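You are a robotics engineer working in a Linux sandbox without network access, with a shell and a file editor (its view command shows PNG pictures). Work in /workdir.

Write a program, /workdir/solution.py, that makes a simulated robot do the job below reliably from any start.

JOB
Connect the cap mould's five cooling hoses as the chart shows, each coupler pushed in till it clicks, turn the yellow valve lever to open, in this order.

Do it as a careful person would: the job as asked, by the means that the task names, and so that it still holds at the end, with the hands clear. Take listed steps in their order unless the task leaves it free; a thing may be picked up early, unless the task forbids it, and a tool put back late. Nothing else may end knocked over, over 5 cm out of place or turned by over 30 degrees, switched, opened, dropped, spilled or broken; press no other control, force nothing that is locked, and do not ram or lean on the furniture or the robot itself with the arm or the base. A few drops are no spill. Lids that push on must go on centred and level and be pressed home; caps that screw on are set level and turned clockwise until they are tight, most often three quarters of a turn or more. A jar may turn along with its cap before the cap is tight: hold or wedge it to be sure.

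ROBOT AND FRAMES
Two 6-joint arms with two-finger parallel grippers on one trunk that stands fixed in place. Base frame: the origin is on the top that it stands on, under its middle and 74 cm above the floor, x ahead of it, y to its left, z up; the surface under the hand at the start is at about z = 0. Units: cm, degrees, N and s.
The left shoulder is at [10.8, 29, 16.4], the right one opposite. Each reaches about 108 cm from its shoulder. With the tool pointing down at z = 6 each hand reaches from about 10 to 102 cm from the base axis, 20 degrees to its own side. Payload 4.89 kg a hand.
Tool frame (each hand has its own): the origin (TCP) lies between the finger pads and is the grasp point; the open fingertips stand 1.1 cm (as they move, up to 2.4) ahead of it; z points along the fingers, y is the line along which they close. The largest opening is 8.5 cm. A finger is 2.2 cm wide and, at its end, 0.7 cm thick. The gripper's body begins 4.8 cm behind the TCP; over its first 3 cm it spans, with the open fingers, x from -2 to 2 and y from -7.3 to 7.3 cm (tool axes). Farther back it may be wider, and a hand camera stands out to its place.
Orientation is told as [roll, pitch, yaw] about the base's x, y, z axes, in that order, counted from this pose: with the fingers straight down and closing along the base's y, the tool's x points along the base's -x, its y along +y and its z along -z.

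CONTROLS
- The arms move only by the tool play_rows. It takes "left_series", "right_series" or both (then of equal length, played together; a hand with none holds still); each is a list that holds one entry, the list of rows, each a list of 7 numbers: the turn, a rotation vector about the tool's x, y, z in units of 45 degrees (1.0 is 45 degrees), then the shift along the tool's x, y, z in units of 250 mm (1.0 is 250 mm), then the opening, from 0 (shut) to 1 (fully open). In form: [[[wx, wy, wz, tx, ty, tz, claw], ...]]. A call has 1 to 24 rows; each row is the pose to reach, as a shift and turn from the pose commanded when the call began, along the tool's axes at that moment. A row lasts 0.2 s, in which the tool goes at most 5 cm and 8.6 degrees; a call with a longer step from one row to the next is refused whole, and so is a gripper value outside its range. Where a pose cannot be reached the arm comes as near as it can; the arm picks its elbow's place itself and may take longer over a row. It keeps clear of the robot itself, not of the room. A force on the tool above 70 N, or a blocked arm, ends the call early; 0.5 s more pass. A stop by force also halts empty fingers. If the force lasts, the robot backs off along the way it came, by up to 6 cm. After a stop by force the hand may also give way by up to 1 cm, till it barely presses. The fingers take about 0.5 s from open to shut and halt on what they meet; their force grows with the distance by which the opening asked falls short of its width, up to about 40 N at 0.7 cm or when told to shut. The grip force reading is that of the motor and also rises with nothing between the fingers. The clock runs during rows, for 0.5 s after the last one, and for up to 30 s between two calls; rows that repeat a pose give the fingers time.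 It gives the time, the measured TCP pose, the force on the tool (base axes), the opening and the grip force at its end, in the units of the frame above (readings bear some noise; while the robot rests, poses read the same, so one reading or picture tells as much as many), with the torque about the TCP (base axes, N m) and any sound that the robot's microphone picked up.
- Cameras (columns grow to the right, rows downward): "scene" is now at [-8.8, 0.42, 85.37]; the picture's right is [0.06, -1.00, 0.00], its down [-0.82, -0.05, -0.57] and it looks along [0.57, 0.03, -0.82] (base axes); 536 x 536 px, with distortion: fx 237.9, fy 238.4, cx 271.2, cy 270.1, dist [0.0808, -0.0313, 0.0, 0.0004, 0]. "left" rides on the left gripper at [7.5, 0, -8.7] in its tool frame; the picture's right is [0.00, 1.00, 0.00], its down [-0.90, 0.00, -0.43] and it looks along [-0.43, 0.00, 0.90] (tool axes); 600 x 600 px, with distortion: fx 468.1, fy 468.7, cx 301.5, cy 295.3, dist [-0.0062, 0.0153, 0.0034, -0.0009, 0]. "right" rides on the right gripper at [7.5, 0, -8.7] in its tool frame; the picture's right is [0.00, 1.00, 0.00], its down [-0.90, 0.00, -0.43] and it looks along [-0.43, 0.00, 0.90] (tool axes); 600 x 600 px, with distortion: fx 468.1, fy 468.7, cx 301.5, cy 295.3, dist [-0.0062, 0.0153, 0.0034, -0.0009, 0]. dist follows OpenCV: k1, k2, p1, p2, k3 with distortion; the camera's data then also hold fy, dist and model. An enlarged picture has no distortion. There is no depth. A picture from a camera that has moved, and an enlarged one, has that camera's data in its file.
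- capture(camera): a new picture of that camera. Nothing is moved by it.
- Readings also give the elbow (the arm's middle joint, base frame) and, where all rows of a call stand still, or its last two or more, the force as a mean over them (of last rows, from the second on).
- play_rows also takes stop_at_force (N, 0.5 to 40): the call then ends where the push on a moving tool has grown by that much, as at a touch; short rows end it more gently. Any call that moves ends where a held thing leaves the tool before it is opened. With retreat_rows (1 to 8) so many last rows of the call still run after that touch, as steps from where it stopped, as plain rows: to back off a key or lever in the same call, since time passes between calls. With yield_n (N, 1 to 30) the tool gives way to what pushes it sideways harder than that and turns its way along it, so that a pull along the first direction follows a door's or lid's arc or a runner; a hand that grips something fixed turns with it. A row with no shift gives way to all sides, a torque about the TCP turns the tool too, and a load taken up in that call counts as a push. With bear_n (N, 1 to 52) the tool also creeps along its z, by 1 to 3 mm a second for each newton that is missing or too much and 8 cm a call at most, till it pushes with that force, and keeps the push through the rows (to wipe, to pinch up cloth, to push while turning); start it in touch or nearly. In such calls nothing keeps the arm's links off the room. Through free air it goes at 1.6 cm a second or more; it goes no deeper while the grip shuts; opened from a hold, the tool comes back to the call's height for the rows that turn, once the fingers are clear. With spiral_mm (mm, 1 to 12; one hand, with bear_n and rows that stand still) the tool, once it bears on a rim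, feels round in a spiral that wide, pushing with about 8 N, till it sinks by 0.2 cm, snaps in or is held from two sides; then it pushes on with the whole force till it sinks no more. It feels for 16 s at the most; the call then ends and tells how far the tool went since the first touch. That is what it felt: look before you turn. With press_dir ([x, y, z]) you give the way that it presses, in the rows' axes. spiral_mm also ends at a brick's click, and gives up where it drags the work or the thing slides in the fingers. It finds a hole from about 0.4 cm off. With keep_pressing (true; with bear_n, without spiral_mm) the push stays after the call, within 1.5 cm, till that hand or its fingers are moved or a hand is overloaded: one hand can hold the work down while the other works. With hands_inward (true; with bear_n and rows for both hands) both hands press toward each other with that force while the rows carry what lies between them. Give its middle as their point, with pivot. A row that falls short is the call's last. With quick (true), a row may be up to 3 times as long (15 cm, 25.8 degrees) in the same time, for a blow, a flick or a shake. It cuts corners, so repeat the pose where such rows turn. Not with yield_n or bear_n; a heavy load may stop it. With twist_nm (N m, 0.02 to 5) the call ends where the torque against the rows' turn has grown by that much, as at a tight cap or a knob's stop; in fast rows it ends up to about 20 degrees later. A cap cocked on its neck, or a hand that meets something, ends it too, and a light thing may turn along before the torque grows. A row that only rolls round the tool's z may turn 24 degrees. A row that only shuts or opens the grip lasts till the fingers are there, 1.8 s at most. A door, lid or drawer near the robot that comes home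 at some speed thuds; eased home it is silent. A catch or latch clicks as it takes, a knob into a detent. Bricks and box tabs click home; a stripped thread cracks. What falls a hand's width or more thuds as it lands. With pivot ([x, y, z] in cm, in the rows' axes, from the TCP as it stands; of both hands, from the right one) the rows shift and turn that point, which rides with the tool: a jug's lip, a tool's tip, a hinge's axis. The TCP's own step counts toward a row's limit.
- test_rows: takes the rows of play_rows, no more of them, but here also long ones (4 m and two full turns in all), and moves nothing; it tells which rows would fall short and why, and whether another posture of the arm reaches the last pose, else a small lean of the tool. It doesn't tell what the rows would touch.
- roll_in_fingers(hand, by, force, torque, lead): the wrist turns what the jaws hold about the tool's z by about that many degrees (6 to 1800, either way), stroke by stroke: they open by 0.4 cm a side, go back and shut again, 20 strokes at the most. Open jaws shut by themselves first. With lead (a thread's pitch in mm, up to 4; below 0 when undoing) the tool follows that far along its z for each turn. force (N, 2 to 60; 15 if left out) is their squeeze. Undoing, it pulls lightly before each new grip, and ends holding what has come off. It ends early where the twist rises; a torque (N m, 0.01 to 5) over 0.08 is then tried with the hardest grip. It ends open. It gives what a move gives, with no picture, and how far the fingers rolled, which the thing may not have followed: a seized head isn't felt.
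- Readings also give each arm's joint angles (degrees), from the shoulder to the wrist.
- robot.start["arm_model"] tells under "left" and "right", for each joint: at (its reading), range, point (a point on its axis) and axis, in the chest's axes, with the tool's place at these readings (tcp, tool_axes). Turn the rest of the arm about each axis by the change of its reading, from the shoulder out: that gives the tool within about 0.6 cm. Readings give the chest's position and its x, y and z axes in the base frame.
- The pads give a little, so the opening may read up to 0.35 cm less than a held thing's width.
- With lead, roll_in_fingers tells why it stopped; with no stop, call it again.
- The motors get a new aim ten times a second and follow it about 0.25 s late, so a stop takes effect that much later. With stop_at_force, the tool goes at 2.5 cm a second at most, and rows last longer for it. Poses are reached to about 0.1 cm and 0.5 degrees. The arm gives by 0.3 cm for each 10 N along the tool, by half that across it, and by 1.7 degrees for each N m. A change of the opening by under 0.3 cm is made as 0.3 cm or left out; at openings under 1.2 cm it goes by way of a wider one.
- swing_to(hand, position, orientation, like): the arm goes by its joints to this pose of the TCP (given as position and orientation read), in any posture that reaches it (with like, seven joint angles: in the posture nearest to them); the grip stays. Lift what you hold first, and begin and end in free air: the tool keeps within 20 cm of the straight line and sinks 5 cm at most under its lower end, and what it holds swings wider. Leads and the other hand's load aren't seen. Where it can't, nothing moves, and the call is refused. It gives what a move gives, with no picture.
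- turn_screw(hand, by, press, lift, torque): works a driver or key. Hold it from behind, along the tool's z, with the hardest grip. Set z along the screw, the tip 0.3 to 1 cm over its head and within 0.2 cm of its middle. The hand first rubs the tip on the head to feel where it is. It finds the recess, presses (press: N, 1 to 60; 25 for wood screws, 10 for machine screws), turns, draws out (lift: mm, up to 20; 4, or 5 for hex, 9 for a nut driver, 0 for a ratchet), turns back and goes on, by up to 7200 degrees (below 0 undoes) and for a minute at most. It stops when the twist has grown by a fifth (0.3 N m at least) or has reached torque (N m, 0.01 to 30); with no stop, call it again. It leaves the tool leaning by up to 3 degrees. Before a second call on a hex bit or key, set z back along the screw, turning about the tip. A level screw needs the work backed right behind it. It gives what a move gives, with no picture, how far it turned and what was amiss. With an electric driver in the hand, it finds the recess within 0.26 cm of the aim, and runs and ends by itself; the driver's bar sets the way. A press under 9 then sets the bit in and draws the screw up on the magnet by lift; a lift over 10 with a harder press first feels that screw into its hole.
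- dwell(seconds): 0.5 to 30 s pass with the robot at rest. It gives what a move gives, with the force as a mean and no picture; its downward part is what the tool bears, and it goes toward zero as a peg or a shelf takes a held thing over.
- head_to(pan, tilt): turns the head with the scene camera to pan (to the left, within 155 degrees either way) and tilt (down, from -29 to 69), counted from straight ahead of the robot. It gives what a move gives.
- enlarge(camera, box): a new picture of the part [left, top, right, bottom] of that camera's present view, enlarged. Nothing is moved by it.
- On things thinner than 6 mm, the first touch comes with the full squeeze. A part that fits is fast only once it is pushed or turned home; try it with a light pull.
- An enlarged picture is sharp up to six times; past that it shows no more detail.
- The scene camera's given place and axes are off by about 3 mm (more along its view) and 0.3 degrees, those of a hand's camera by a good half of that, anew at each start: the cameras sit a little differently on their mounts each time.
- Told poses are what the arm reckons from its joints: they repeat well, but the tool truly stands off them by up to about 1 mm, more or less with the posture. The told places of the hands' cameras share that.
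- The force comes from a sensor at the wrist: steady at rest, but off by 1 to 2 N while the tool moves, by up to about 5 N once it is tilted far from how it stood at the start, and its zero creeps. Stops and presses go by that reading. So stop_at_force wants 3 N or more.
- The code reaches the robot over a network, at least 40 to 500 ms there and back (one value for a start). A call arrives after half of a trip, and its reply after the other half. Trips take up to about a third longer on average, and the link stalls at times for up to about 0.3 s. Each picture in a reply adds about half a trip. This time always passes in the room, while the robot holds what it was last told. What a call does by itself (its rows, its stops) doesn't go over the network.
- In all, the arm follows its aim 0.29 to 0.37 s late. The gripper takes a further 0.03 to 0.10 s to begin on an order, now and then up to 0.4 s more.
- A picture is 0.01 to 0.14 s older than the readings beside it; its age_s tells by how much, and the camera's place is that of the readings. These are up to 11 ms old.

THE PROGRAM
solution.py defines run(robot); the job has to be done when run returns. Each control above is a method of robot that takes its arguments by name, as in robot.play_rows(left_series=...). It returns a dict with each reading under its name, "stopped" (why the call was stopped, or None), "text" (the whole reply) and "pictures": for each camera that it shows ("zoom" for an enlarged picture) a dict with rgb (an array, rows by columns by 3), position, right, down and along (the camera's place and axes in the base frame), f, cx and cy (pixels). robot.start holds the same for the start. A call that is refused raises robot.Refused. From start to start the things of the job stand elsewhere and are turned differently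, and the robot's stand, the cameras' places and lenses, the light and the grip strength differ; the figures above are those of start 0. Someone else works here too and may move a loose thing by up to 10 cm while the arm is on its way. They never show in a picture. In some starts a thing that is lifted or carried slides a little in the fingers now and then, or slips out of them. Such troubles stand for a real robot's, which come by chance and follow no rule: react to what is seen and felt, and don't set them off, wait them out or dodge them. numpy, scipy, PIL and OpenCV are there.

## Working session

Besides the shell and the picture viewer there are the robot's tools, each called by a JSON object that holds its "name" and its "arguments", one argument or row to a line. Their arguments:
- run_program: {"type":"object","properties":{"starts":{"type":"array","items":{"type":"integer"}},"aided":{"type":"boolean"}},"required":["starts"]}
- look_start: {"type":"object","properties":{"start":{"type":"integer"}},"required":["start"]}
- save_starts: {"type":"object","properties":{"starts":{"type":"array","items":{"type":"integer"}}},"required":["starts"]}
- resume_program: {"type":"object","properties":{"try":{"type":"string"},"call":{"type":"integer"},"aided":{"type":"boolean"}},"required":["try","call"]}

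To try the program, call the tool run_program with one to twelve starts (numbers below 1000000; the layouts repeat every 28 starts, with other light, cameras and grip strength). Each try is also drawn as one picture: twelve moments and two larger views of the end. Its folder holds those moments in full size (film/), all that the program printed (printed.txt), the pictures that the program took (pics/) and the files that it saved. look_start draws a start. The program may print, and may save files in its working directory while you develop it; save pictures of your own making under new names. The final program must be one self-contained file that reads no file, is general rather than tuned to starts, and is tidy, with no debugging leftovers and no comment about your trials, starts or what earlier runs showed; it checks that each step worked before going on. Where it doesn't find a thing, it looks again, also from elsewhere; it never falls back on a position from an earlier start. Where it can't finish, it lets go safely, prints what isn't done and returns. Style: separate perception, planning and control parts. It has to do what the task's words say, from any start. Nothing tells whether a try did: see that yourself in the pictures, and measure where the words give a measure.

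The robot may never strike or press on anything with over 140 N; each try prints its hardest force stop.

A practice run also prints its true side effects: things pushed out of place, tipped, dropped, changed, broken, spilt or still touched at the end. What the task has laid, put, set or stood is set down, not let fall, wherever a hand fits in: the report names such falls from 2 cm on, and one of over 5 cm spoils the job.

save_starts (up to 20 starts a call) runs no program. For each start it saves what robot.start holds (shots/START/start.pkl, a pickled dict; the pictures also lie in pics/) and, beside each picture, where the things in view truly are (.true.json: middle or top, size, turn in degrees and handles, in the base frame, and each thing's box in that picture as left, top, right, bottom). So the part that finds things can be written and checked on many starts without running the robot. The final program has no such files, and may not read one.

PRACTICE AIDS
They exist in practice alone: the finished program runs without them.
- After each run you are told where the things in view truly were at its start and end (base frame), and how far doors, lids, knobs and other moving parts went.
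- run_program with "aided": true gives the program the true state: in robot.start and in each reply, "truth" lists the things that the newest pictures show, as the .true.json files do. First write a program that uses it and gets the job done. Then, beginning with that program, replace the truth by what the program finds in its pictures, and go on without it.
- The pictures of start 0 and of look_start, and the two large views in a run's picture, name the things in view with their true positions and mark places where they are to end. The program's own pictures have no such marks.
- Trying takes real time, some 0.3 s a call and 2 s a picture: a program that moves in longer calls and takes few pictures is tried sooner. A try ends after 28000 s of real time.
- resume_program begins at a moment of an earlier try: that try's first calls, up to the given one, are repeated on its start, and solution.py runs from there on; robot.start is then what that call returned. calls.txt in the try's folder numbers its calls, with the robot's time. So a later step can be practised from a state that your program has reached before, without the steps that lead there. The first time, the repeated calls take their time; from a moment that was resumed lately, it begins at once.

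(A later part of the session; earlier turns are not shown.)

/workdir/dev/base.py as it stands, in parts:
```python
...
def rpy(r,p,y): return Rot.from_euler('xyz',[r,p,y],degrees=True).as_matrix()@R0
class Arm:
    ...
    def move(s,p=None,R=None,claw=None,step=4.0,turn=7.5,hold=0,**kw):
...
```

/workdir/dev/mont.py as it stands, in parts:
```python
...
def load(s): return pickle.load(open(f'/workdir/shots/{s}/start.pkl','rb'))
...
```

View /workdir/out/t.png

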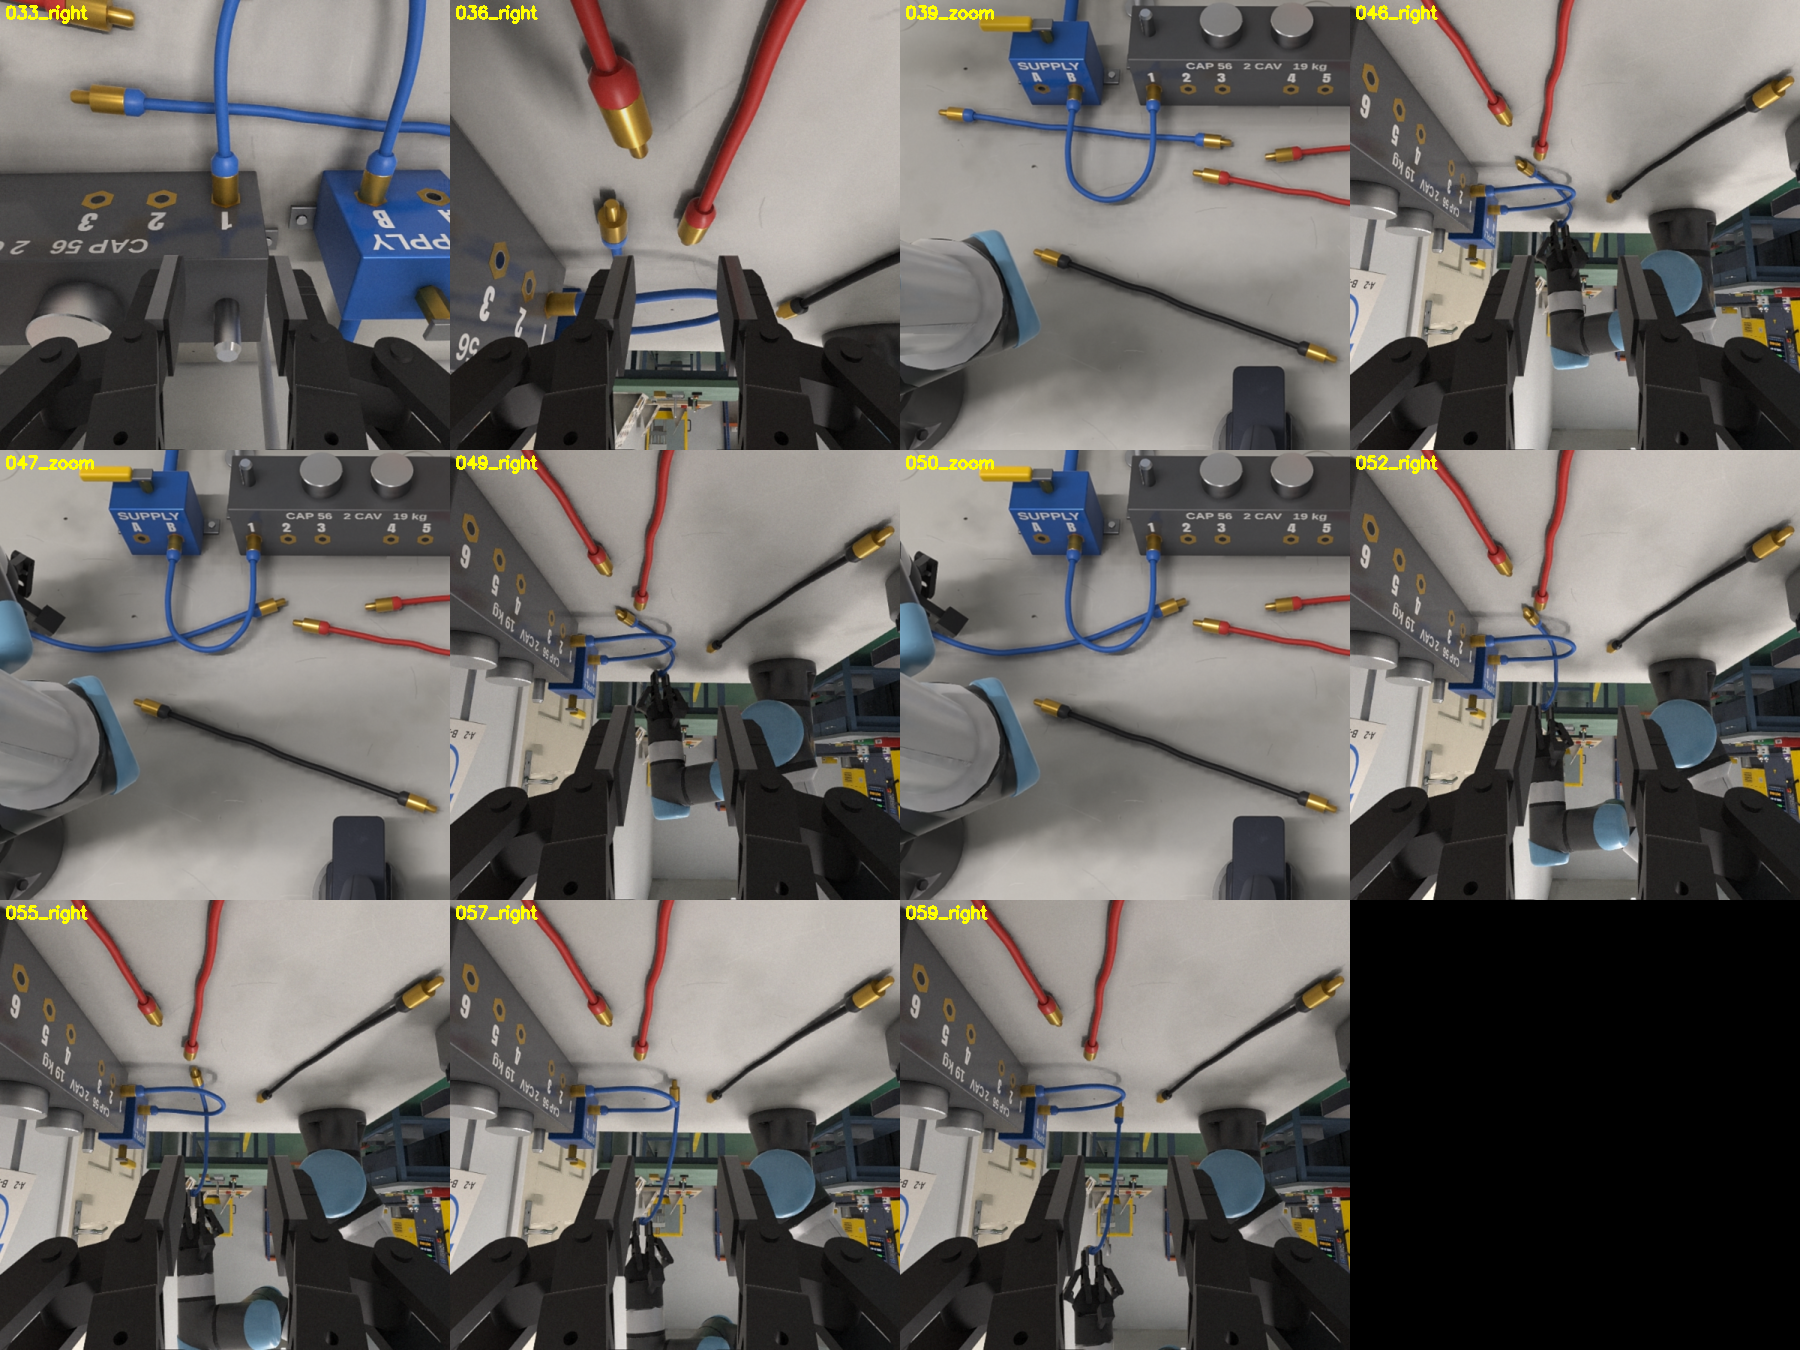

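```bash
cd /workdir; cat dev/base.py > solution.py; cat >> solution.py <<'EOF'
import re
def run(robot):
    L=Arm(robot,'left'); R=Arm(robot,'right')
    R.move([50,-40,45],rpy(0,0,0))
    L.move([46,30,20],rpy(0,0,0))
    out=[]
    for tilt,z in ((12,2.6),(0,2.6),(12,12),(12,25)):
      for az in (15,-15,-45,-70):
        line=''
        for yaw in (-180,-135,-90,-45,0,45,90,120):
            d=np.array([np.cos(np.radians(az)),np.sin(np.radians(az)),0])
            rows=[(np.array([6,42,z])+d*46,rpy(0,-tilt,yaw*k/3),0.4) for k in (1,2)]
            rad=np.arange(46,13,-1.5)
            rows+=[(np.array([6,42,z])+d*r,rpy(0,-tilt,yaw),0.4) for r in rad]
            t=robot.test_rows(left_series=[L.rows(rows)])['text']
            out.append((tilt,z,az,yaw,t))
            m=re.search(r'\(row (\d+): ([^;]*)',t)
            line+='   ok ' if not m else ' %4.1f%s'%(rad[max(0,int(m.group(1))-3)],'B' if 'body' in m.group(2) else 'J' if 'joint' in m.group(2) else '?')
        print(tilt,z,'az %3d'%az,line)
    pickle.dump(out,open('reach2.pkl','wb'))
    print(set(re.search(r'\(row (\d+): ([^;]*)',o[-1]).group(2) for o in out if 'row ' in o[-1] and 'every' not in o[-1]))
    print(out[5][-1])
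    r=L.move([40,44,4],rpy(0,-12,70)); r=L.move([30,44,4],rpy(0,-12,70),step=1); print(r['text'],r['stopped'],list(r))
    robot.capture(camera='scene'); R.move([50,-5,25],rpy(0,-50,110)); robot.capture(camera='right')
EOF
```

```text
(no output)
```

{"name": "run_program", "arguments": {
  "starts": [0],
  "aided": true
}}

```text
start 0: the program ran to its end; ended at 47 s after 135 calls; force stops 0; side effects: none; picture: runs/010_start0/film.png
truly, at the start (base frame, cm): blue hose middle [41.9, 23.5, 0.5]; blue hose coupler middle [44.0, 40.8, 0.9], turned 173.0 degrees; blue hose coupler middle [40.0, 6.2, 0.9], turned -7.0 degrees; blue hose middle [36.7, 31.9, 0.5]; blue hose coupler middle [37.3, 49.3, 0.9], turned 178.0 degrees; blue hose coupler middle [36.3, 14.5, 0.9], turned -2.0 degrees; red hose middle [40.5, -20.2, 0.5]; red hose coupler middle [38.0, -3.0, 0.9], turned 8.0 degrees; red hose coupler middle [42.3, -37.5, 0.9], turned -175.0 degrees; red hose middle [31.5, -10.7, 0.5]; red hose coupler middle [34.8, 6.4, 0.9], turned -11.0 degrees; red hose coupler middle [28.0, -27.8, 0.9], turned 169.0 degrees; black hose middle [17.3, 9.4, 0.5]; black hose coupler middle [23.3, 25.8, 0.9], turned -20.0 degrees; black hose coupler middle [11.2, -6.9, 0.9], turned 160.0 degrees; yellow valve lever middle [49.0, 29.6, 12.6], turned to 0.0 degrees (shut 0.0, open 90.0)
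truly, at the end (base frame, cm): blue hose middle [41.9, 23.5, 0.5]; blue hose coupler middle [44.0, 40.8, 0.9], turned 173.0 degrees; blue hose coupler middle [40.0, 6.2, 0.9], turned -7.0 degrees; blue hose middle [36.7, 31.9, 0.5]; blue hose coupler middle [37.3, 49.3, 0.9], turned 178.0 degrees; blue hose coupler middle [36.3, 14.5, 0.9], turned -2.0 degrees; red hose middle [40.5, -20.2, 0.5]; red hose coupler middle [38.0, -3.0, 0.9], turned 8.0 degrees; red hose coupler middle [42.3, -37.5, 0.9], turned -175.0 degrees; red hose middle [31.5, -10.7, 0.5]; red hose coupler middle [34.8, 6.4, 0.9], turned -11.0 degrees; red hose coupler middle [28.0, -27.8, 0.9], turned 169.0 degrees; black hose middle [17.3, 9.4, 0.5]; black hose coupler middle [23.3, 25.8, 0.9], turned -20.0 degrees; black hose coupler middle [11.2, -6.9, 0.9], turned 160.0 degrees; yellow valve lever middle [49.0, 29.6, 12.6], turned to 0.0 degrees (shut 0.0, open 90.0)
truly, parts that move: yellow valve lever turns from 0 (shut) to 90 (open) degrees: 0 at the start, 0 to 0 on the way, 0 at the end
19.0B 17.5B
0 2.6 az  15  46.0J 29.5J 23.5B 23.5B 23.5B 23.5B 23.5B 23.5B
0 2.6 az -15  46.0J 23.5B 23.5B 23.5B 23.5B 23.5B 23.5B 23.5B
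0 2.6 az -45  23.5B 23.5B 23.5B 23.5B 23.5B 23.5B 23.5B 23.5B
0 2.6 az -70  23.5B 23.5B 23.5B 23.5B 23.5B 23.5B 23.5B 23.5B
12 12 az  15  46.0J 29.5J 17.5B 23.5B 23.5B 23.5B 17.5B 16.0B
12 12 az -15  46.0J 16.0B 22.0B 23.5B 23.5B 20.5B 16.0B 17.5B
12 12 az -45  20.5J 20.5B 23.5B 22.0B 22.0B 16.0B 17.5B 16.0B
12 12 az -70  17.5B 23.5B 22.0B 23.5B 19.0B 17.5B 17.5B 16.0B
12 25 az  15  46.0J 29.5J   ok  17.5B 22.0B 19.0B 14.5B   ok 
12 25 az -15  46.0J 16.0J 17.5B 19.0B 17.5B 14.5?   ok    ok 
12 25 az -45  20.5J   ok  19.0B 17.5? 16.0?   ok    ok    ok 
12 25 az -70  14.5J 17.5B 19.0B 17.5?   ok    ok    ok    ok 
{"the arm would meet the robot's body", 'joint 6 at its end (1 is at the shoulder)', "the arm can't take that pose from this posture"}
left hand would fall short: row 14, 15, 16, 17, 18, 19, 20, 21, 22, 23, 24 (row 14: the arm would meet the robot's body; short by 0.8 cm and 0.0 degrees; no clear posture reaches the last pose from here)
time_s: 42.0
left_position: [32.83, 44.01, 3.98]
left_orientation: [0.0, -12.1, 69.9]
left_force: [-0.4, -0.1, -0.7]
left_torque: [0.04, -0.07, -0.03]
left_opening: 8.51
left_gripper_force: 0.0
left_joint angles: [-25.8, -17.5, 0.0, 159.3, 150.6, 98.4, 43.5]
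left_elbow: [-5.21, 35.8, 56.9]
left hand out of reach, approached as far as the arm can: row 8 (row 8: the arm would meet the robot's body; short by 0.9 cm and 0.0 degrees)
right_position: [49.99, -39.96, 44.96]
right_orientation: [0.0, 0.0, 0.0]
right_force: [-0.1, 0.3, 0.3]
right_torque: [-0.05, 0.0, 0.0]
right_opening: 8.51
right_gripper_force: 0.1
right_joint angles: [-15.1, -7.8, 0.0, 82.0, 74.2, 90.0, -15.1]
right_elbow: [0.6, -39.79, 58.5]
left joints allow a turn about the tool's z of: [210.0, -130.0]
chest position: [-0.0, -0.0, 16.41]
chest axes: [[1.0, 0.0, 0.0], [0.0, 1.0, 0.0], [0.0, 0.0, 1.0]]
head pan, tilt: [3.3, 54.9] None ['stopped', 'text', 'time_s', 'left_position', 'left_orientation', 'left_force', 'left_torque', 'left_opening', 'left_gripper_force', 'left_joint angles', 'left_elbow', 'left hand out of reach, approached as far as the arm can', 'right_position', 'right_orientation', 'right_force', 'right_torque', 'right_opening', 'right_gripper_force', 'right_joint angles', 'right_elbow', "left joints allow a turn about the tool's z of", 'chest position', 'chest axes', 'head pan, tilt', 'truth', 'pictures']
```

```bash
cd /workdir; head -4 runs/010_start0/printed.txt; cp runs/010_start0/reach2.pkl dev/; ls dev runs/008_start0; python3 - <<'EOF'
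import pickle
d=pickle.load(open('/workdir/shots/3/start.pkl','rb'))
print(d['arm_model']['right']['range'], d['arm_model']['left']['range'])
for s in (0,3,9,17):
    d=pickle.load(open(f'/workdir/shots/{s}/start.pkl','rb')); m=d['arm_model']
    print(m['left']['point'][0],m['right']['point'][0],m['left']['at'],m['right']['at'], d['chest position'])
EOF
```

```text
12 2.6 az  15  46.0J 29.5J 20.5B 26.5B 29.5B 29.5B 25.0B 22.0B
12 2.6 az -15  46.0J 19.0B 25.0B 29.5B 29.5B 26.5B 23.5B 20.5B
12 2.6 az -45  20.5J 22.0B 28.0B 29.5B 28.0B 23.5B 20.5B 17.5B
12 2.6 az -70  20.5B 25.0B 29.5B 29.5B 26.5B 22.0B 19.0B 17.5B
dev:
base.py
cam.py
m1.py
m2.py
mont.py
reach.pkl
reach2.pkl
tile.py

runs/008_start0:
calls.txt
film
film.png
pics
printed.txt
reach.pkl
solution.py
[[-170.0, 170.0], [-95.0, 112.0], [0.0, 0.0], [2.0, 164.0], [-66.0, 273.0], [-170.0, 170.0], [-175.0, 175.0]] [[-170.0, 170.0], [-95.0, 112.0], [0.0, 0.0], [2.0, 164.0], [-66.0, 273.0], [-170.0, 170.0], [-175.0, 175.0]]
[6.0, 42.0, 0.0] [6.0, -42.0, 0.0] [-20.13, -2.82, 0.0, 87.29, 84.44, 90.0, -20.15] [27.04, -7.73, 0.0, 81.53, 73.78, 89.99, 27.04] [-0.0, -0.0, 16.41]
[6.0, 42.0, 0.0] [6.0, -42.0, 0.0] [1.57, -7.52, 0.0, 90.54, 82.94, 90.03, 1.55] [19.48, -2.48, 0.0, 79.89, 77.53, 89.96, 19.37] [-0.01, -0.01, 16.39]
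[6.0, 42.0, 0.0] [6.0, -42.0, 0.0] [-24.85, 2.0, 0.0, 82.35, 84.47, 89.99, -25.07] [26.75, 5.87, 0.0, 72.15, 78.05, 90.01, 26.71] [0.0, -0.01, 16.4]
[6.0, 42.0, 0.0] [6.0, -42.0, 0.0] [-13.99, -18.99, 0.0, 92.52, 73.57, 89.97, -14.01] [38.2, 6.07, 0.0, 68.59, 74.71, 90.0, 38.19] [0.0, -0.01, 16.41]
```

```bash
cd /workdir; cat > dev/kin_fit.py <<'EOF'
import pickle,re,numpy as np
from scipy.spatial.transform import Rotation as Rot
R0=np.diag([-1.,1.,-1.])
def rpy(r,p,y): return Rot.from_euler('xyz',[r,p,y],degrees=True).as_matrix()@R0
B=np.array([6,42,16.4])
def ik(p,R):
    z=R[:,2]; W=p-24.2*z; d=W-B; rho=np.hypot(d[0],d[1])
    psi=np.arctan2(d[1],d[0])+np.arcsin(min(1,13.4/rho)); n=np.array([np.sin(psi),-np.cos(psi),0]); e=np.array([np.cos(psi),np.sin(psi),0])
    a5=np.cross(n,z); a5/=np.linalg.norm(a5); V=W-10*a5
    r,h=(V-B)@e,V[2]-B[2]; D=np.hypot(r,h)
    j2=np.arctan2(r,h)-np.arccos(np.clip((42.5**2+D*D-39.2**2)/(2*42.5*D),-1,1))
    j3=np.pi-np.arccos(np.clip((42.5**2+39.2**2-D*D)/(2*42.5*39.2),-1,1))
    E=B+42.5*(np.sin(j2)*e+np.cos(j2)*np.array([0,0,1]))
    return dict(W=W,V=V,F=V-12.7*n,E=E,S=B+13.8*n,E2=E+13.8*n,j=np.degrees([-psi,j2,j3]),cam=p+R@[7.5,0,-8.7],p=p,R=R)
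def sd(P,a,b):
    t=np.clip((P-a)@(b-a)/((b-a)@(b-a)),0,1); return np.linalg.norm(P-a-t*(b-a))
print(ik(np.array([32.83,44.01,3.98]),rpy(0,-12.1,69.9))['j'])
rad=np.arange(46,13,-1.5)
for tilt,z,az,yaw,t in pickle.load(open('dev/reach2.pkl','rb')):
    m=re.search(r'\(row (\d+): ([^;]*); short by ([\d.]+)',t)
    if m and 'body' in m.group(2) and az==-45:
        r=rad[int(m.group(1))-3]+float(m.group(3)); d=np.array([np.cos(np.radians(az)),np.sin(np.radians(az)),0])
        k=ik(np.array([6,42,z])+d*r,rpy(0,-tilt,yaw))
        print(tilt,z,yaw,'r %.1f'%r,np.round(k['j']),'V-up %.1f W-up %.1f F-up %.1f cam-up %.1f  V-S %.1f F-B %.1f'%(sd(k['V'],k['S'],k['E2']),sd(k['W'],k['S'],k['E2']),sd(k['F'],k['S'],k['E2']),sd(k['cam'],k['S'],k['E2']),np.linalg.norm(k['V']-k['S']),np.linalg.norm(k['F']-B)))
print()
for yaw,x,y,t in pickle.load(open('dev/reach.pkl','rb')):
    if x<=12 and -16<=y<=14 and 'joint' not in t:
        k=ik(np.array([x,y,2.6]),rpy(0,-12,yaw)); m=re.search(r'\(row (\d+): ([^;]*)',t)
        if m or x<=7: print(yaw,x,y,(m.group(1),m.group(2)[-12:]) if m else 'ok','W',np.round(k['W'][:2]),'V',np.round(k['V'][:2]),'F',np.round(k['F'][:2]),'V-up %.1f'%sd(k['V'],k['S'],k['E2']), np.round(k['j']))
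EOF
python3 dev/kin_fit.py
cat dev/base.py > solution.py; cat >> solution.py <<'EOF'
def run(robot):
    L=Arm(robot,'left'); R=Arm(robot,'right')
    def both(pl,pr):
        n=int(max(np.linalg.norm(pl-L.p),np.linalg.norm(pr-R.p))/4.5)+1
        a=[(L.p+(pl-L.p)*i/n,rpy(0,0,0),0.4) for i in range(1,n+1)]; b=[(R.p+(pr-R.p)*i/n,rpy(0,0,0),0.4) for i in range(1,n+1)]
        robot.play_rows(left_series=[L.rows(a)],right_series=[R.rows(b)]); L.p,L.R,L.claw=a[-1]; R.p,R.R,R.claw=b[-1]
    both(np.r_[L.p[:2],48],np.r_[R.p[:2],48])
    both(np.array([44,22,48.]),np.array([44,-22,48.]))
    robot.head_to(pan=0,tilt=62)
    robot.capture(camera='scene')
    for box in ([125,205,285,365],[255,205,415,365],[200,130,340,270]):
        robot.enlarge(camera='scene',box=box)
EOF
```

```text
[-25.80585453 -17.38326005 159.26068709]
12 2.6 -135 r 23.6 [ -1. -25. 159.] V-up 14.1 W-up 22.4 F-up 19.2 cam-up 24.2  V-S 15.3 F-B 15.3
12 2.6 -90 r 28.9 [  5. -17. 159.] V-up 14.1 W-up 23.7 F-up 19.2 cam-up 22.9  V-S 15.3 F-B 15.3
12 2.6 -45 r 31.1 [ 14. -10. 159.] V-up 13.7 W-up 23.7 F-up 19.0 cam-up 20.2  V-S 14.9 F-B 14.9
12 2.6 0 r 29.4 [ 22.  -9. 160.] V-up 13.7 W-up 23.7 F-up 19.0 cam-up 19.8  V-S 14.9 F-B 14.9
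12 2.6 45 r 25.3 [ 25. -14. 159.] V-up 14.0 W-up 23.8 F-up 19.1 cam-up 22.0  V-S 15.1 F-B 15.2
12 2.6 90 r 21.1 [ 21. -21. 159.] V-up 14.1 W-up 23.2 F-up 19.3 cam-up 23.7  V-S 15.3 F-B 15.3
12 2.6 120 r 19.3 [ 14. -25. 159.] V-up 14.1 W-up 22.4 F-up 19.2 cam-up 24.2  V-S 15.3 F-B 15.3
0 2.6 -180 r 25.1 [ 13. -20. 159.] V-up 14.1 W-up 23.5 F-up 19.3 cam-up 29.1  V-S 15.3 F-B 15.3
0 2.6 -135 r 25.1 [ 13. -20. 159.] V-up 14.1 W-up 23.5 F-up 19.3 cam-up 26.6  V-S 15.3 F-B 15.3
0 2.6 -90 r 25.1 [ 13. -20. 159.] V-up 14.1 W-up 23.5 F-up 19.3 cam-up 21.6  V-S 15.3 F-B 15.3
0 2.6 -45 r 25.1 [ 13. -20. 159.] V-up 14.1 W-up 23.5 F-up 19.3 cam-up 16.3  V-S 15.3 F-B 15.3
0 2.6 0 r 25.1 [ 13. -20. 159.] V-up 14.1 W-up 23.5 F-up 19.3 cam-up 14.9  V-S 15.3 F-B 15.3
0 2.6 45 r 25.1 [ 13. -20. 159.] V-up 14.1 W-up 23.5 F-up 19.3 cam-up 18.9  V-S 15.3 F-B 15.3
0 2.6 90 r 25.1 [ 13. -20. 159.] V-up 14.1 W-up 23.5 F-up 19.3 cam-up 24.4  V-S 15.3 F-B 15.3
0 2.6 120 r 25.1 [ 13. -20. 159.] V-up 14.1 W-up 23.5 F-up 19.3 cam-up 27.3  V-S 15.3 F-B 15.3
12 12 -135 r 21.5 [ -6. -46. 149.] V-up 20.4 W-up 26.1 F-up 24.2 cam-up 21.1  V-S 22.3 F-B 22.3
12 12 -90 r 24.4 [ -4. -49. 151.] V-up 18.8 W-up 25.3 F-up 22.9 cam-up 17.4  V-S 20.4 F-B 20.4
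12 12 -45 r 23.4 [ -2. -59. 155.] V-up 16.6 W-up 23.0 F-up 21.2 cam-up 10.6  V-S 18.0 F-B 18.0
12 12 0 r 23.1 [ 13. -51. 155.] V-up 16.5 W-up 24.2 F-up 21.1 cam-up 11.0  V-S 17.9 F-B 17.9
12 12 45 r 17.2 [ 13. -61. 155.] V-up 16.8 W-up 22.7 F-up 21.3 cam-up 10.5  V-S 18.3 F-B 18.3
12 12 90 r 17.9 [ 16. -47. 150.] V-up 19.4 W-up 25.8 F-up 23.4 cam-up 18.8  V-S 21.1 F-B 21.1
12 12 120 r 17.7 [ 12. -44. 149.] V-up 20.4 W-up 26.5 F-up 24.2 cam-up 21.3  V-S 22.3 F-B 22.3
12 25 -90 r 19.7 [-22. -62. 132.] V-up 28.9 W-up 33.0 F-up 31.7 cam-up 19.6  V-S 33.1 F-B 33.1

-180 2 -16 ('4', 'he other arm') W [  7. -16.] V [ 5. -6.] F [17. -3.] V-up 37.1 [ 76.  26. 109.]
-180 2 -8 ('5', "robot's body") W [ 7. -8.] V [4. 2.] F [16.  5.] V-up 33.2 [ 73.  18. 122.]
-180 2 0 ('4', "robot's body") W [7. 0.] V [4. 9.] F [16. 14.] V-up 27.9 [ 70.   9. 135.]
-180 2 8 ('5', "robot's body") W [7. 8.] V [ 3. 17.] F [14. 22.] V-up 21.7 [ 65.  -2. 146.]
-180 2 14 ok W [ 7. 14.] V [ 2. 23.] F [13. 29.] V-up 16.9 [ 59. -14. 155.]
-180 7 -16 ('4', 'he other arm') W [ 12. -16.] V [ 9. -7.] F [21. -2.] V-up 37.2 [ 71.  26. 108.]
-180 7 -8 ok W [12. -8.] V [8. 1.] F [20.  6.] V-up 33.4 [ 68.  18. 121.]
-180 7 0 ok W [12.  0.] V [8. 9.] F [19. 15.] V-up 28.3 [ 63.   9. 134.]
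-180 7 8 ok W [12.  8.] V [ 7. 16.] F [17. 23.] V-up 22.3 [ 57.  -2. 145.]
-180 7 14 ok W [12. 14.] V [ 6. 22.] F [15. 30.] V-up 17.6 [ 50. -13. 153.]
-180 12 -16 ('4', 'he other arm') W [ 17. -16.] V [13. -7.] F [25. -2.] V-up 37.5 [ 66.  27. 107.]
-135 2 -16 ('4', 'he other arm') W [  6. -12.] V [ 3. -3.] F [16.  0.] V-up 35.4 [ 76.  24. 115.]
-135 2 -8 ('4', "robot's body") W [ 6. -4.] V [3. 5.] F [15.  9.] V-up 30.7 [ 74.  16. 128.]
-135 2 0 ('4', "robot's body") W [6. 4.] V [ 2. 13.] F [14. 17.] V-up 24.8 [ 70.   7. 141.]
-135 2 8 ok W [ 6. 12.] V [ 1. 21.] F [13. 26.] V-up 18.1 [ 65.  -5. 153.]
-135 2 14 ('5', "robot's body") W [ 6. 18.] V [ 0. 26.] F [11. 33.] V-up 12.9 [ 58. -19. 161.]
-135 7 -16 ('4', 'he other arm') W [ 11. -12.] V [ 7. -3.] F [19.  1.] V-up 35.5 [ 71.  24. 115.]
-135 7 -8 ('5', "robot's body") W [11. -4.] V [7. 5.] F [19. 10.] V-up 30.9 [ 68.  16. 128.]
-135 7 0 ('5', "robot's body") W [11.  4.] V [ 6. 12.] F [17. 18.] V-up 25.0 [ 63.   7. 140.]
-135 7 8 ok W [11. 12.] V [ 5. 20.] F [15. 27.] V-up 18.5 [ 56.  -5. 152.]
-135 7 14 ('5', "robot's body") W [11. 18.] V [ 4. 25.] F [13. 34.] V-up 13.5 [ 47. -19. 160.]
-90 2 -16 ('4', "robot's body") W [  2. -11.] V [ 0. -1.] F [13.  1.] V-up 34.7 [ 80.  24. 118.]
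-90 2 -8 ('5', "robot's body") W [ 2. -3.] V [-0.  7.] F [12.  9.] V-up 29.7 [ 78.  16. 131.]
-90 2 0 ('4', "robot's body") W [2. 5.] V [-1. 14.] F [12. 18.] V-up 23.6 [ 75.   8. 143.]
-90 2 8 ok W [ 2. 13.] V [-1. 22.] F [11. 26.] V-up 16.6 [ 71.  -3. 155.]
-90 2 14 ('5', "robot's body") W [ 2. 19.] V [-2. 28.] F [ 9. 33.] V-up 11.2 [ 65. -17. 163.]
-90 7 -16 ok W [  7. -11.] V [ 4. -2.] F [17.  2.] V-up 34.6 [ 74.  24. 118.]
-90 7 -8 ok W [ 7. -3.] V [4. 6.] F [16. 10.] V-up 29.6 [ 71.  16. 131.]
-90 7 0 ('4', "robot's body") W [7. 5.] V [ 3. 14.] F [15. 19.] V-up 23.4 [ 67.   7. 143.]
-90 7 8 ok W [ 7. 13.] V [ 2. 22.] F [13. 28.] V-up 16.4 [ 60.  -4. 155.]
-90 7 14 ('5', "robot's body") W [ 7. 19.] V [ 1. 27.] F [11. 35.] V-up 11.0 [ 52. -19. 164.]
-90 12 14 ('5', "robot's body") W [12. 19.] V [ 5. 26.] F [13. 35.] V-up 11.8 [ 41. -18. 162.]
90 2 -16 ('4', 'he other arm') W [  2. -21.] V [  1. -11.] F [13. -9.] V-up 38.8 [81. 30. 99.]
90 2 -8 ('5', "robot's body") W [  2. -13.] V [ 0. -3.] F [13. -1.] V-up 36.2 [ 80.  22. 113.]
90 2 0 ('4', "robot's body") W [ 2. -5.] V [0. 5.] F [12.  7.] V-up 31.8 [ 78.  13. 126.]
90 2 8 ('5', "robot's body") W [2. 3.] V [-0. 12.] F [12. 16.] V-up 26.3 [ 76.   3. 138.]
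90 2 14 ok W [2. 9.] V [-1. 18.] F [11. 22.] V-up 21.7 [ 73.  -5. 146.]
90 7 -16 ('4', 'he other arm') W [  7. -21.] V [  5. -11.] F [17. -9.] V-up 38.7 [77. 30. 99.]
90 7 -8 ok W [  7. -13.] V [ 4. -4.] F [17. -0.] V-up 36.1 [ 75.  22. 113.]
90 7 0 ('4', "robot's body") W [ 7. -5.] V [4. 4.] F [16.  8.] V-up 31.7 [ 72.  13. 126.]
90 7 8 ok W [7. 3.] V [ 3. 12.] F [15. 17.] V-up 26.2 [ 68.   3. 138.]
90 7 14 ok W [7. 9.] V [ 3. 18.] F [14. 23.] V-up 21.4 [ 64.  -6. 147.]
90 12 -16 ('4', 'he other arm') W [ 12. -21.] V [  9. -12.] F [21. -8.] V-up 38.8 [72. 31. 98.]
```

{"name": "run_program", "arguments": {
  "starts": [2,8,14,18,21,11],
  "aided": true
}}

```text
start 2: the program ran to its end; ended at 5 s after 7 calls; force stops 0; side effects: none; picture: runs/011_start2/film.png
truly, at the start (base frame, cm): blue hose middle [36.5, 22.2, 0.5]; blue hose coupler middle [39.4, 39.4, 0.9], turned 171.0 degrees; blue hose coupler middle [33.7, 5.1, 0.9], turned -9.0 degrees; blue hose middle [16.7, -4.4, 1.7]; blue hose coupler middle [14.6, -21.6, 0.9], turned -8.0 degrees; blue hose coupler middle [18.2, 12.9, 1.0], turned -169.0 degrees; red hose middle [33.8, -28.4, 0.5]; red hose coupler middle [31.5, -11.2, 0.9], turned 7.0 degrees; red hose coupler middle [36.0, -45.7, 0.9], turned -173.0 degrees; red hose middle [23.1, -16.3, 0.5]; red hose coupler middle [17.1, 0.1, 0.9], turned 20.0 degrees; red hose coupler middle [28.9, -32.7, 0.9], turned -161.0 degrees; black hose middle [21.0, 13.0, 0.6]; black hose coupler middle [12.1, -2.0, 0.9], turned -30.0 degrees; black hose coupler middle [30.2, 27.8, 0.9], turned 148.0 degrees; yellow valve lever middle [44.0, 24.6, 12.6], turned to 0.0 degrees (shut 0.0, open 90.0)
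truly, at the end (base frame, cm): blue hose middle [36.5, 22.2, 0.5]; blue hose coupler middle [39.4, 39.4, 0.9], turned 171.0 degrees; blue hose coupler middle [33.7, 5.1, 0.9], turned -9.0 degrees; blue hose middle [16.7, -4.4, 1.7]; blue hose coupler middle [14.6, -21.6, 0.9], turned -8.0 degrees; blue hose coupler middle [18.2, 12.9, 1.0], turned -169.0 degrees; red hose middle [33.8, -28.4, 0.5]; red hose coupler middle [31.5, -11.2, 0.9], turned 7.0 degrees; red hose coupler middle [36.0, -45.7, 0.9], turned -173.0 degrees; red hose middle [23.1, -16.3, 0.5]; red hose coupler middle [17.1, 0.1, 0.9], turned 20.0 degrees; red hose coupler middle [28.9, -32.7, 0.9], turned -161.0 degrees; black hose middle [21.0, 13.0, 0.6]; black hose coupler middle [12.1, -2.0, 0.9], turned -30.0 degrees; black hose coupler middle [30.2, 27.8, 0.9], turned 148.0 degrees; yellow valve lever middle [44.0, 24.6, 12.6], turned to 0.0 degrees (shut 0.0, open 90.0)
truly, parts that move: yellow valve lever turns from 0 (shut) to 90 (open) degrees: 0 at the start, 0 to 0 on the way, 0 at the end

start 8: the program ran to its end; ended at 4 s after 7 calls; force stops 0; side effects: none; picture: runs/011_start8/film.png
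truly, at the start (base frame, cm): blue hose middle [39.6, 9.6, 1.0]; blue hose coupler middle [36.2, 26.6, 0.9], turned 10.0 degrees; blue hose coupler middle [42.3, -7.6, 0.9], turned -170.0 degrees; blue hose middle [42.4, 14.3, 0.5]; blue hose coupler middle [48.0, 30.7, 0.9], turned 166.0 degrees; blue hose coupler middle [34.9, -1.4, 0.9], turned -29.0 degrees; red hose middle [38.1, -34.3, 0.5]; red hose coupler middle [38.5, -16.9, 0.9], turned -2.0 degrees; red hose coupler middle [37.5, -51.7, 0.9], turned 178.0 degrees; red hose middle [21.9, -20.1, 1.6]; red hose coupler middle [28.3, -4.1, 1.0], turned 156.0 degrees; black hose middle [17.6, 0.9, 0.6]; black hose coupler middle [11.9, 17.3, 0.9], turned -161.0 degrees; black hose coupler middle [24.4, -15.1, 0.9], turned 23.0 degrees; yellow valve lever middle [49.0, 19.6, 12.6], turned to 0.0 degrees (shut 0.0, open 90.0)
truly, at the end (base frame, cm): blue hose middle [39.6, 9.6, 1.0]; blue hose coupler middle [36.2, 26.6, 0.9], turned 10.0 degrees; blue hose coupler middle [42.3, -7.6, 0.9], turned -170.0 degrees; blue hose middle [42.4, 14.3, 0.5]; blue hose coupler middle [48.0, 30.7, 0.9], turned 166.0 degrees; blue hose coupler middle [34.9, -1.4, 0.9], turned -29.0 degrees; red hose middle [38.1, -34.3, 0.5]; red hose coupler middle [38.5, -16.9, 0.9], turned -2.0 degrees; red hose coupler middle [37.5, -51.7, 0.9], turned 178.0 degrees; red hose middle [21.9, -20.1, 1.6]; red hose coupler middle [28.3, -4.1, 1.0], turned 156.0 degrees; red hose coupler middle [18.1, -37.0, 0.9], turned -10.0 degrees; black hose middle [17.6, 0.9, 0.6]; black hose coupler middle [11.9, 17.3, 0.9], turned -161.0 degrees; black hose coupler middle [24.4, -15.1, 0.9], turned 23.0 degrees; yellow valve lever middle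 [49.0, 19.6, 12.6], turned to 0.0 degrees (shut 0.0, open 90.0)
truly, parts that move: yellow valve lever turns from 0 (shut) to 90 (open) degrees: 0 at the start, 0 to 0 on the way, 0 at the end

start 14: the program ran to its end; ended at 9 s after 7 calls; force stops 0; side effects: none; picture: runs/011_start14/film.png
truly, at the start (base frame, cm): blue hose middle [34.2, 37.0, 0.5]; blue hose coupler middle [35.9, 54.4, 0.9], turned 175.0 degrees; blue hose coupler middle [32.7, 19.7, 0.9], turned -5.0 degrees; blue hose middle [22.8, 24.3, 0.5]; blue hose coupler middle [25.7, 7.2, 0.9], turned 9.0 degrees; red hose middle [29.2, -20.7, 0.5]; red hose coupler middle [31.6, -3.5, 0.9], turned -8.0 degrees; red hose coupler middle [26.7, -37.9, 0.9], turned 172.0 degrees; red hose middle [16.4, -11.3, 0.5]; red hose coupler middle [11.4, 5.4, 0.9], turned 16.0 degrees; red hose coupler middle [21.2, -28.0, 0.9], turned -164.0 degrees; black hose middle [11.2, 11.4, 0.5]; black hose coupler middle [5.5, 27.9, 0.9], turned 19.0 degrees; black hose coupler middle [16.8, -5.1, 0.9], turned -161.0 degrees; yellow valve lever middle [39.0, 34.6, 12.6], turned to 0.0 degrees (shut 0.0, open 90.0)
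truly, at the end (base frame, cm): blue hose middle [34.2, 37.0, 0.5]; blue hose coupler middle [35.9, 54.4, 0.9], turned 175.0 degrees; blue hose coupler middle [32.7, 19.7, 0.9], turned -5.0 degrees; blue hose middle [22.8, 24.3, 0.5]; blue hose coupler middle [20.1, 41.5, 0.9], turned -171.0 degrees; blue hose coupler middle [25.7, 7.2, 0.9], turned 9.0 degrees; red hose middle [29.2, -20.7, 0.5]; red hose coupler middle [31.6, -3.5, 0.9], turned -8.0 degrees; red hose coupler middle [26.7, -37.9, 0.9], turned 172.0 degrees; red hose middle [16.4, -11.3, 0.5]; red hose coupler middle [11.4, 5.4, 0.9], turned 16.0 degrees; red hose coupler middle [21.2, -28.0, 0.9], turned -164.0 degrees; black hose middle [11.2, 11.4, 0.5]; black hose coupler middle [16.8, -5.1, 0.9], turned -161.0 degrees; yellow valve lever middle [39.0, 34.6, 12.6], turned to 0.0 degrees (shut 0.0, open 90.0)
truly, parts that move: yellow valve lever turns from 0 (shut) to 90 (open) degrees: 0 at the start, 0 to 0 on the way, 0 at the end

start 18: the program ran to its end; ended at 4 s after 7 calls; force stops 0; side effects: none; picture: runs/011_start18/film.png
truly, at the start (base frame, cm): blue hose middle [42.8, 10.3, 0.5]; blue hose coupler middle [43.0, 27.7, 0.9], turned 180.0 degrees; blue hose coupler middle [42.8, -7.1, 0.9], turned 0.0 degrees; blue hose middle [30.2, 8.1, 0.6]; blue hose coupler middle [26.8, 25.1, 0.9], turned 10.0 degrees; blue hose coupler middle [34.0, -8.9, 0.9], turned -167.0 degrees; red hose middle [40.5, -35.5, 0.5]; red hose coupler middle [42.8, -18.3, 0.9], turned -8.0 degrees; red hose coupler middle [38.0, -52.8, 0.9], turned 172.0 degrees; red hose middle [25.2, -20.2, 0.5]; red hose coupler middle [22.0, -3.1, 0.9], turned -164.0 degrees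; red hose coupler middle [26.9, -37.5, 0.9], turned 1.0 degrees; black hose middle [11.2, -13.8, 0.7]; black hose coupler middle [27.9, -18.8, 1.1], turned -108.0 degrees; black hose coupler middle [-5.1, -7.8, 0.9], turned 69.0 degrees; yellow valve lever middle [49.0, 19.6, 12.6], turned to 0.0 degrees (shut 0.0, open 90.0)
truly, at the end (base frame, cm): blue hose middle [42.8, 10.3, 0.5]; blue hose coupler middle [43.0, 27.7, 0.9], turned 180.0 degrees; blue hose coupler middle [42.8, -7.1, 0.9], turned 0.0 degrees; blue hose middle [30.2, 8.1, 0.6]; blue hose coupler middle [26.8, 25.1, 0.9], turned 10.0 degrees; blue hose coupler middle [34.0, -8.9, 0.9], turned -167.0 degrees; red hose middle [40.5, -35.5, 0.5]; red hose coupler middle [42.8, -18.3, 0.9], turned -8.0 degrees; red hose coupler middle [38.0, -52.8, 0.9], turned 172.0 degrees; red hose middle [25.2, -20.2, 0.5]; red hose coupler middle [22.0, -3.1, 0.9], turned -164.0 degrees; red hose coupler middle [26.9, -37.5, 0.9], turned 1.0 degrees; black hose middle [11.2, -13.8, 0.7]; black hose coupler middle [27.9, -18.8, 1.1], turned -108.0 degrees; black hose coupler middle [-5.1, -7.8, 0.9], turned 69.0 degrees; yellow valve lever middle [49.0, 19.6, 12.6], turned to 0.0 degrees (shut 0.0, open 90.0)
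truly, parts that move: yellow valve lever turns from 0 (shut) to 90 (open) degrees: 0 at the start, 0 to 0 on the way, 0 at the end

start 21: the program ran to its end; ended at 5 s after 7 calls; force stops 0; side effects: none; picture: runs/011_start21/film.png
truly, at the start (base frame, cm): blue hose middle [37.8, 26.8, 0.5]; blue hose coupler middle [38.2, 44.2, 0.9], turned 179.0 degrees; blue hose coupler middle [37.5, 9.4, 0.9], turned -1.0 degrees; blue hose middle [30.6, 33.2, 0.5]; blue hose coupler middle [32.6, 50.5, 0.9], turned 174.0 degrees; blue hose coupler middle [28.7, 15.9, 0.9], turned -6.0 degrees; red hose middle [42.6, -5.3, 0.5]; red hose coupler middle [43.0, 12.1, 0.9], turned -2.0 degrees; red hose coupler middle [41.9, -22.7, 0.9], turned 178.0 degrees; red hose middle [19.4, -9.1, 0.5]; red hose coupler middle [14.1, 7.5, 0.9], turned 17.0 degrees; red hose coupler middle [24.5, -25.7, 0.9], turned -163.0 degrees; black hose middle [25.0, 13.7, 0.5]; black hose coupler middle [28.7, 30.7, 0.9], turned -12.0 degrees; black hose coupler middle [21.2, -3.3, 0.9], turned 168.0 degrees; yellow valve lever middle [49.0, 34.6, 12.6], turned to 0.0 degrees (shut 0.0, open 90.0)
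truly, at the end (base frame, cm): blue hose middle [37.8, 26.8, 0.5]; blue hose coupler middle [38.2, 44.2, 0.9], turned 179.0 degrees; blue hose coupler middle [37.5, 9.4, 0.9], turned -1.0 degrees; blue hose middle [30.6, 33.2, 0.5]; blue hose coupler middle [32.6, 50.5, 0.9], turned 174.0 degrees; blue hose coupler middle [28.7, 15.9, 0.9], turned -6.0 degrees; red hose middle [42.6, -5.3, 0.5]; red hose coupler middle [43.0, 12.1, 0.9], turned -2.0 degrees; red hose coupler middle [41.9, -22.7, 0.9], turned 178.0 degrees; red hose middle [19.4, -9.1, 0.5]; red hose coupler middle [14.1, 7.5, 0.9], turned 17.0 degrees; red hose coupler middle [24.5, -25.7, 0.9], turned -163.0 degrees; black hose middle [25.0, 13.7, 0.5]; black hose coupler middle [28.7, 30.7, 0.9], turned -12.0 degrees; black hose coupler middle [21.2, -3.3, 0.9], turned 168.0 degrees; yellow valve lever middle [49.0, 34.6, 12.6], turned to 0.0 degrees (shut 0.0, open 90.0)
truly, parts that move: yellow valve lever turns from 0 (shut) to 90 (open) degrees: 0 at the start, 0 to 0 on the way, 0 at the end

start 11: the program ran to its end; ended at 5 s after 7 calls; force stops 0; side effects: none; picture: runs/011_start11/film.png
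truly, at the start (base frame, cm): blue hose middle [38.6, 11.4, 0.5]; blue hose coupler middle [39.8, 28.7, 0.9], turned 176.0 degrees; blue hose coupler middle [37.7, -6.0, 0.9], turned -3.0 degrees; blue hose middle [24.6, 23.4, 0.9]; blue hose coupler middle [33.5, 38.3, 0.9], turned 152.0 degrees; blue hose coupler middle [14.6, 9.2, 1.5], turned -50.0 degrees; red hose middle [34.3, -30.9, 0.5]; red hose coupler middle [34.4, -13.5, 0.9], turned -1.0 degrees; red hose coupler middle [33.9, -48.3, 0.9], turned 179.0 degrees; red hose middle [27.5, -18.7, 0.5]; red hose coupler middle [24.1, -1.6, 0.9], turned 11.0 degrees; red hose coupler middle [30.8, -35.8, 0.9], turned -169.0 degrees; black hose middle [16.7, -2.2, 0.5]; black hose coupler middle [16.6, 15.2, 0.9], turned 1.0 degrees; black hose coupler middle [16.6, -19.6, 0.9], turned 180.0 degrees; yellow valve lever middle [44.0, 19.6, 12.6], turned to 0.0 degrees (shut 0.0, open 90.0)
truly, at the end (base frame, cm): blue hose middle [38.6, 11.4, 0.5]; blue hose coupler middle [39.8, 28.7, 0.9], turned 176.0 degrees; blue hose coupler middle [37.7, -6.0, 0.9], turned -3.0 degrees; blue hose middle [24.6, 23.4, 0.9]; blue hose coupler middle [33.5, 38.3, 0.9], turned 152.0 degrees; blue hose coupler middle [14.6, 9.2, 1.5], turned -50.0 degrees; red hose middle [34.3, -30.9, 0.5]; red hose coupler middle [34.4, -13.5, 0.9], turned -1.0 degrees; red hose coupler middle [33.9, -48.3, 0.9], turned 179.0 degrees; red hose middle [27.5, -18.7, 0.5]; red hose coupler middle [24.1, -1.6, 0.9], turned 11.0 degrees; red hose coupler middle [30.8, -35.8, 0.9], turned -169.0 degrees; black hose middle [16.7, -2.2, 0.5]; black hose coupler middle [16.6, 15.2, 0.9], turned 1.0 degrees; black hose coupler middle [16.6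, -19.6, 0.9], turned 180.0 degrees; yellow valve lever middle [44.0, 19.6, 12.6], turned to 0.0 degrees (shut 0.0, open 90.0)
truly, parts that move: yellow valve lever turns from 0 (shut) to 90 (open) degrees: 0 at the start, 0 to 0 on the way, 0 at the end
```

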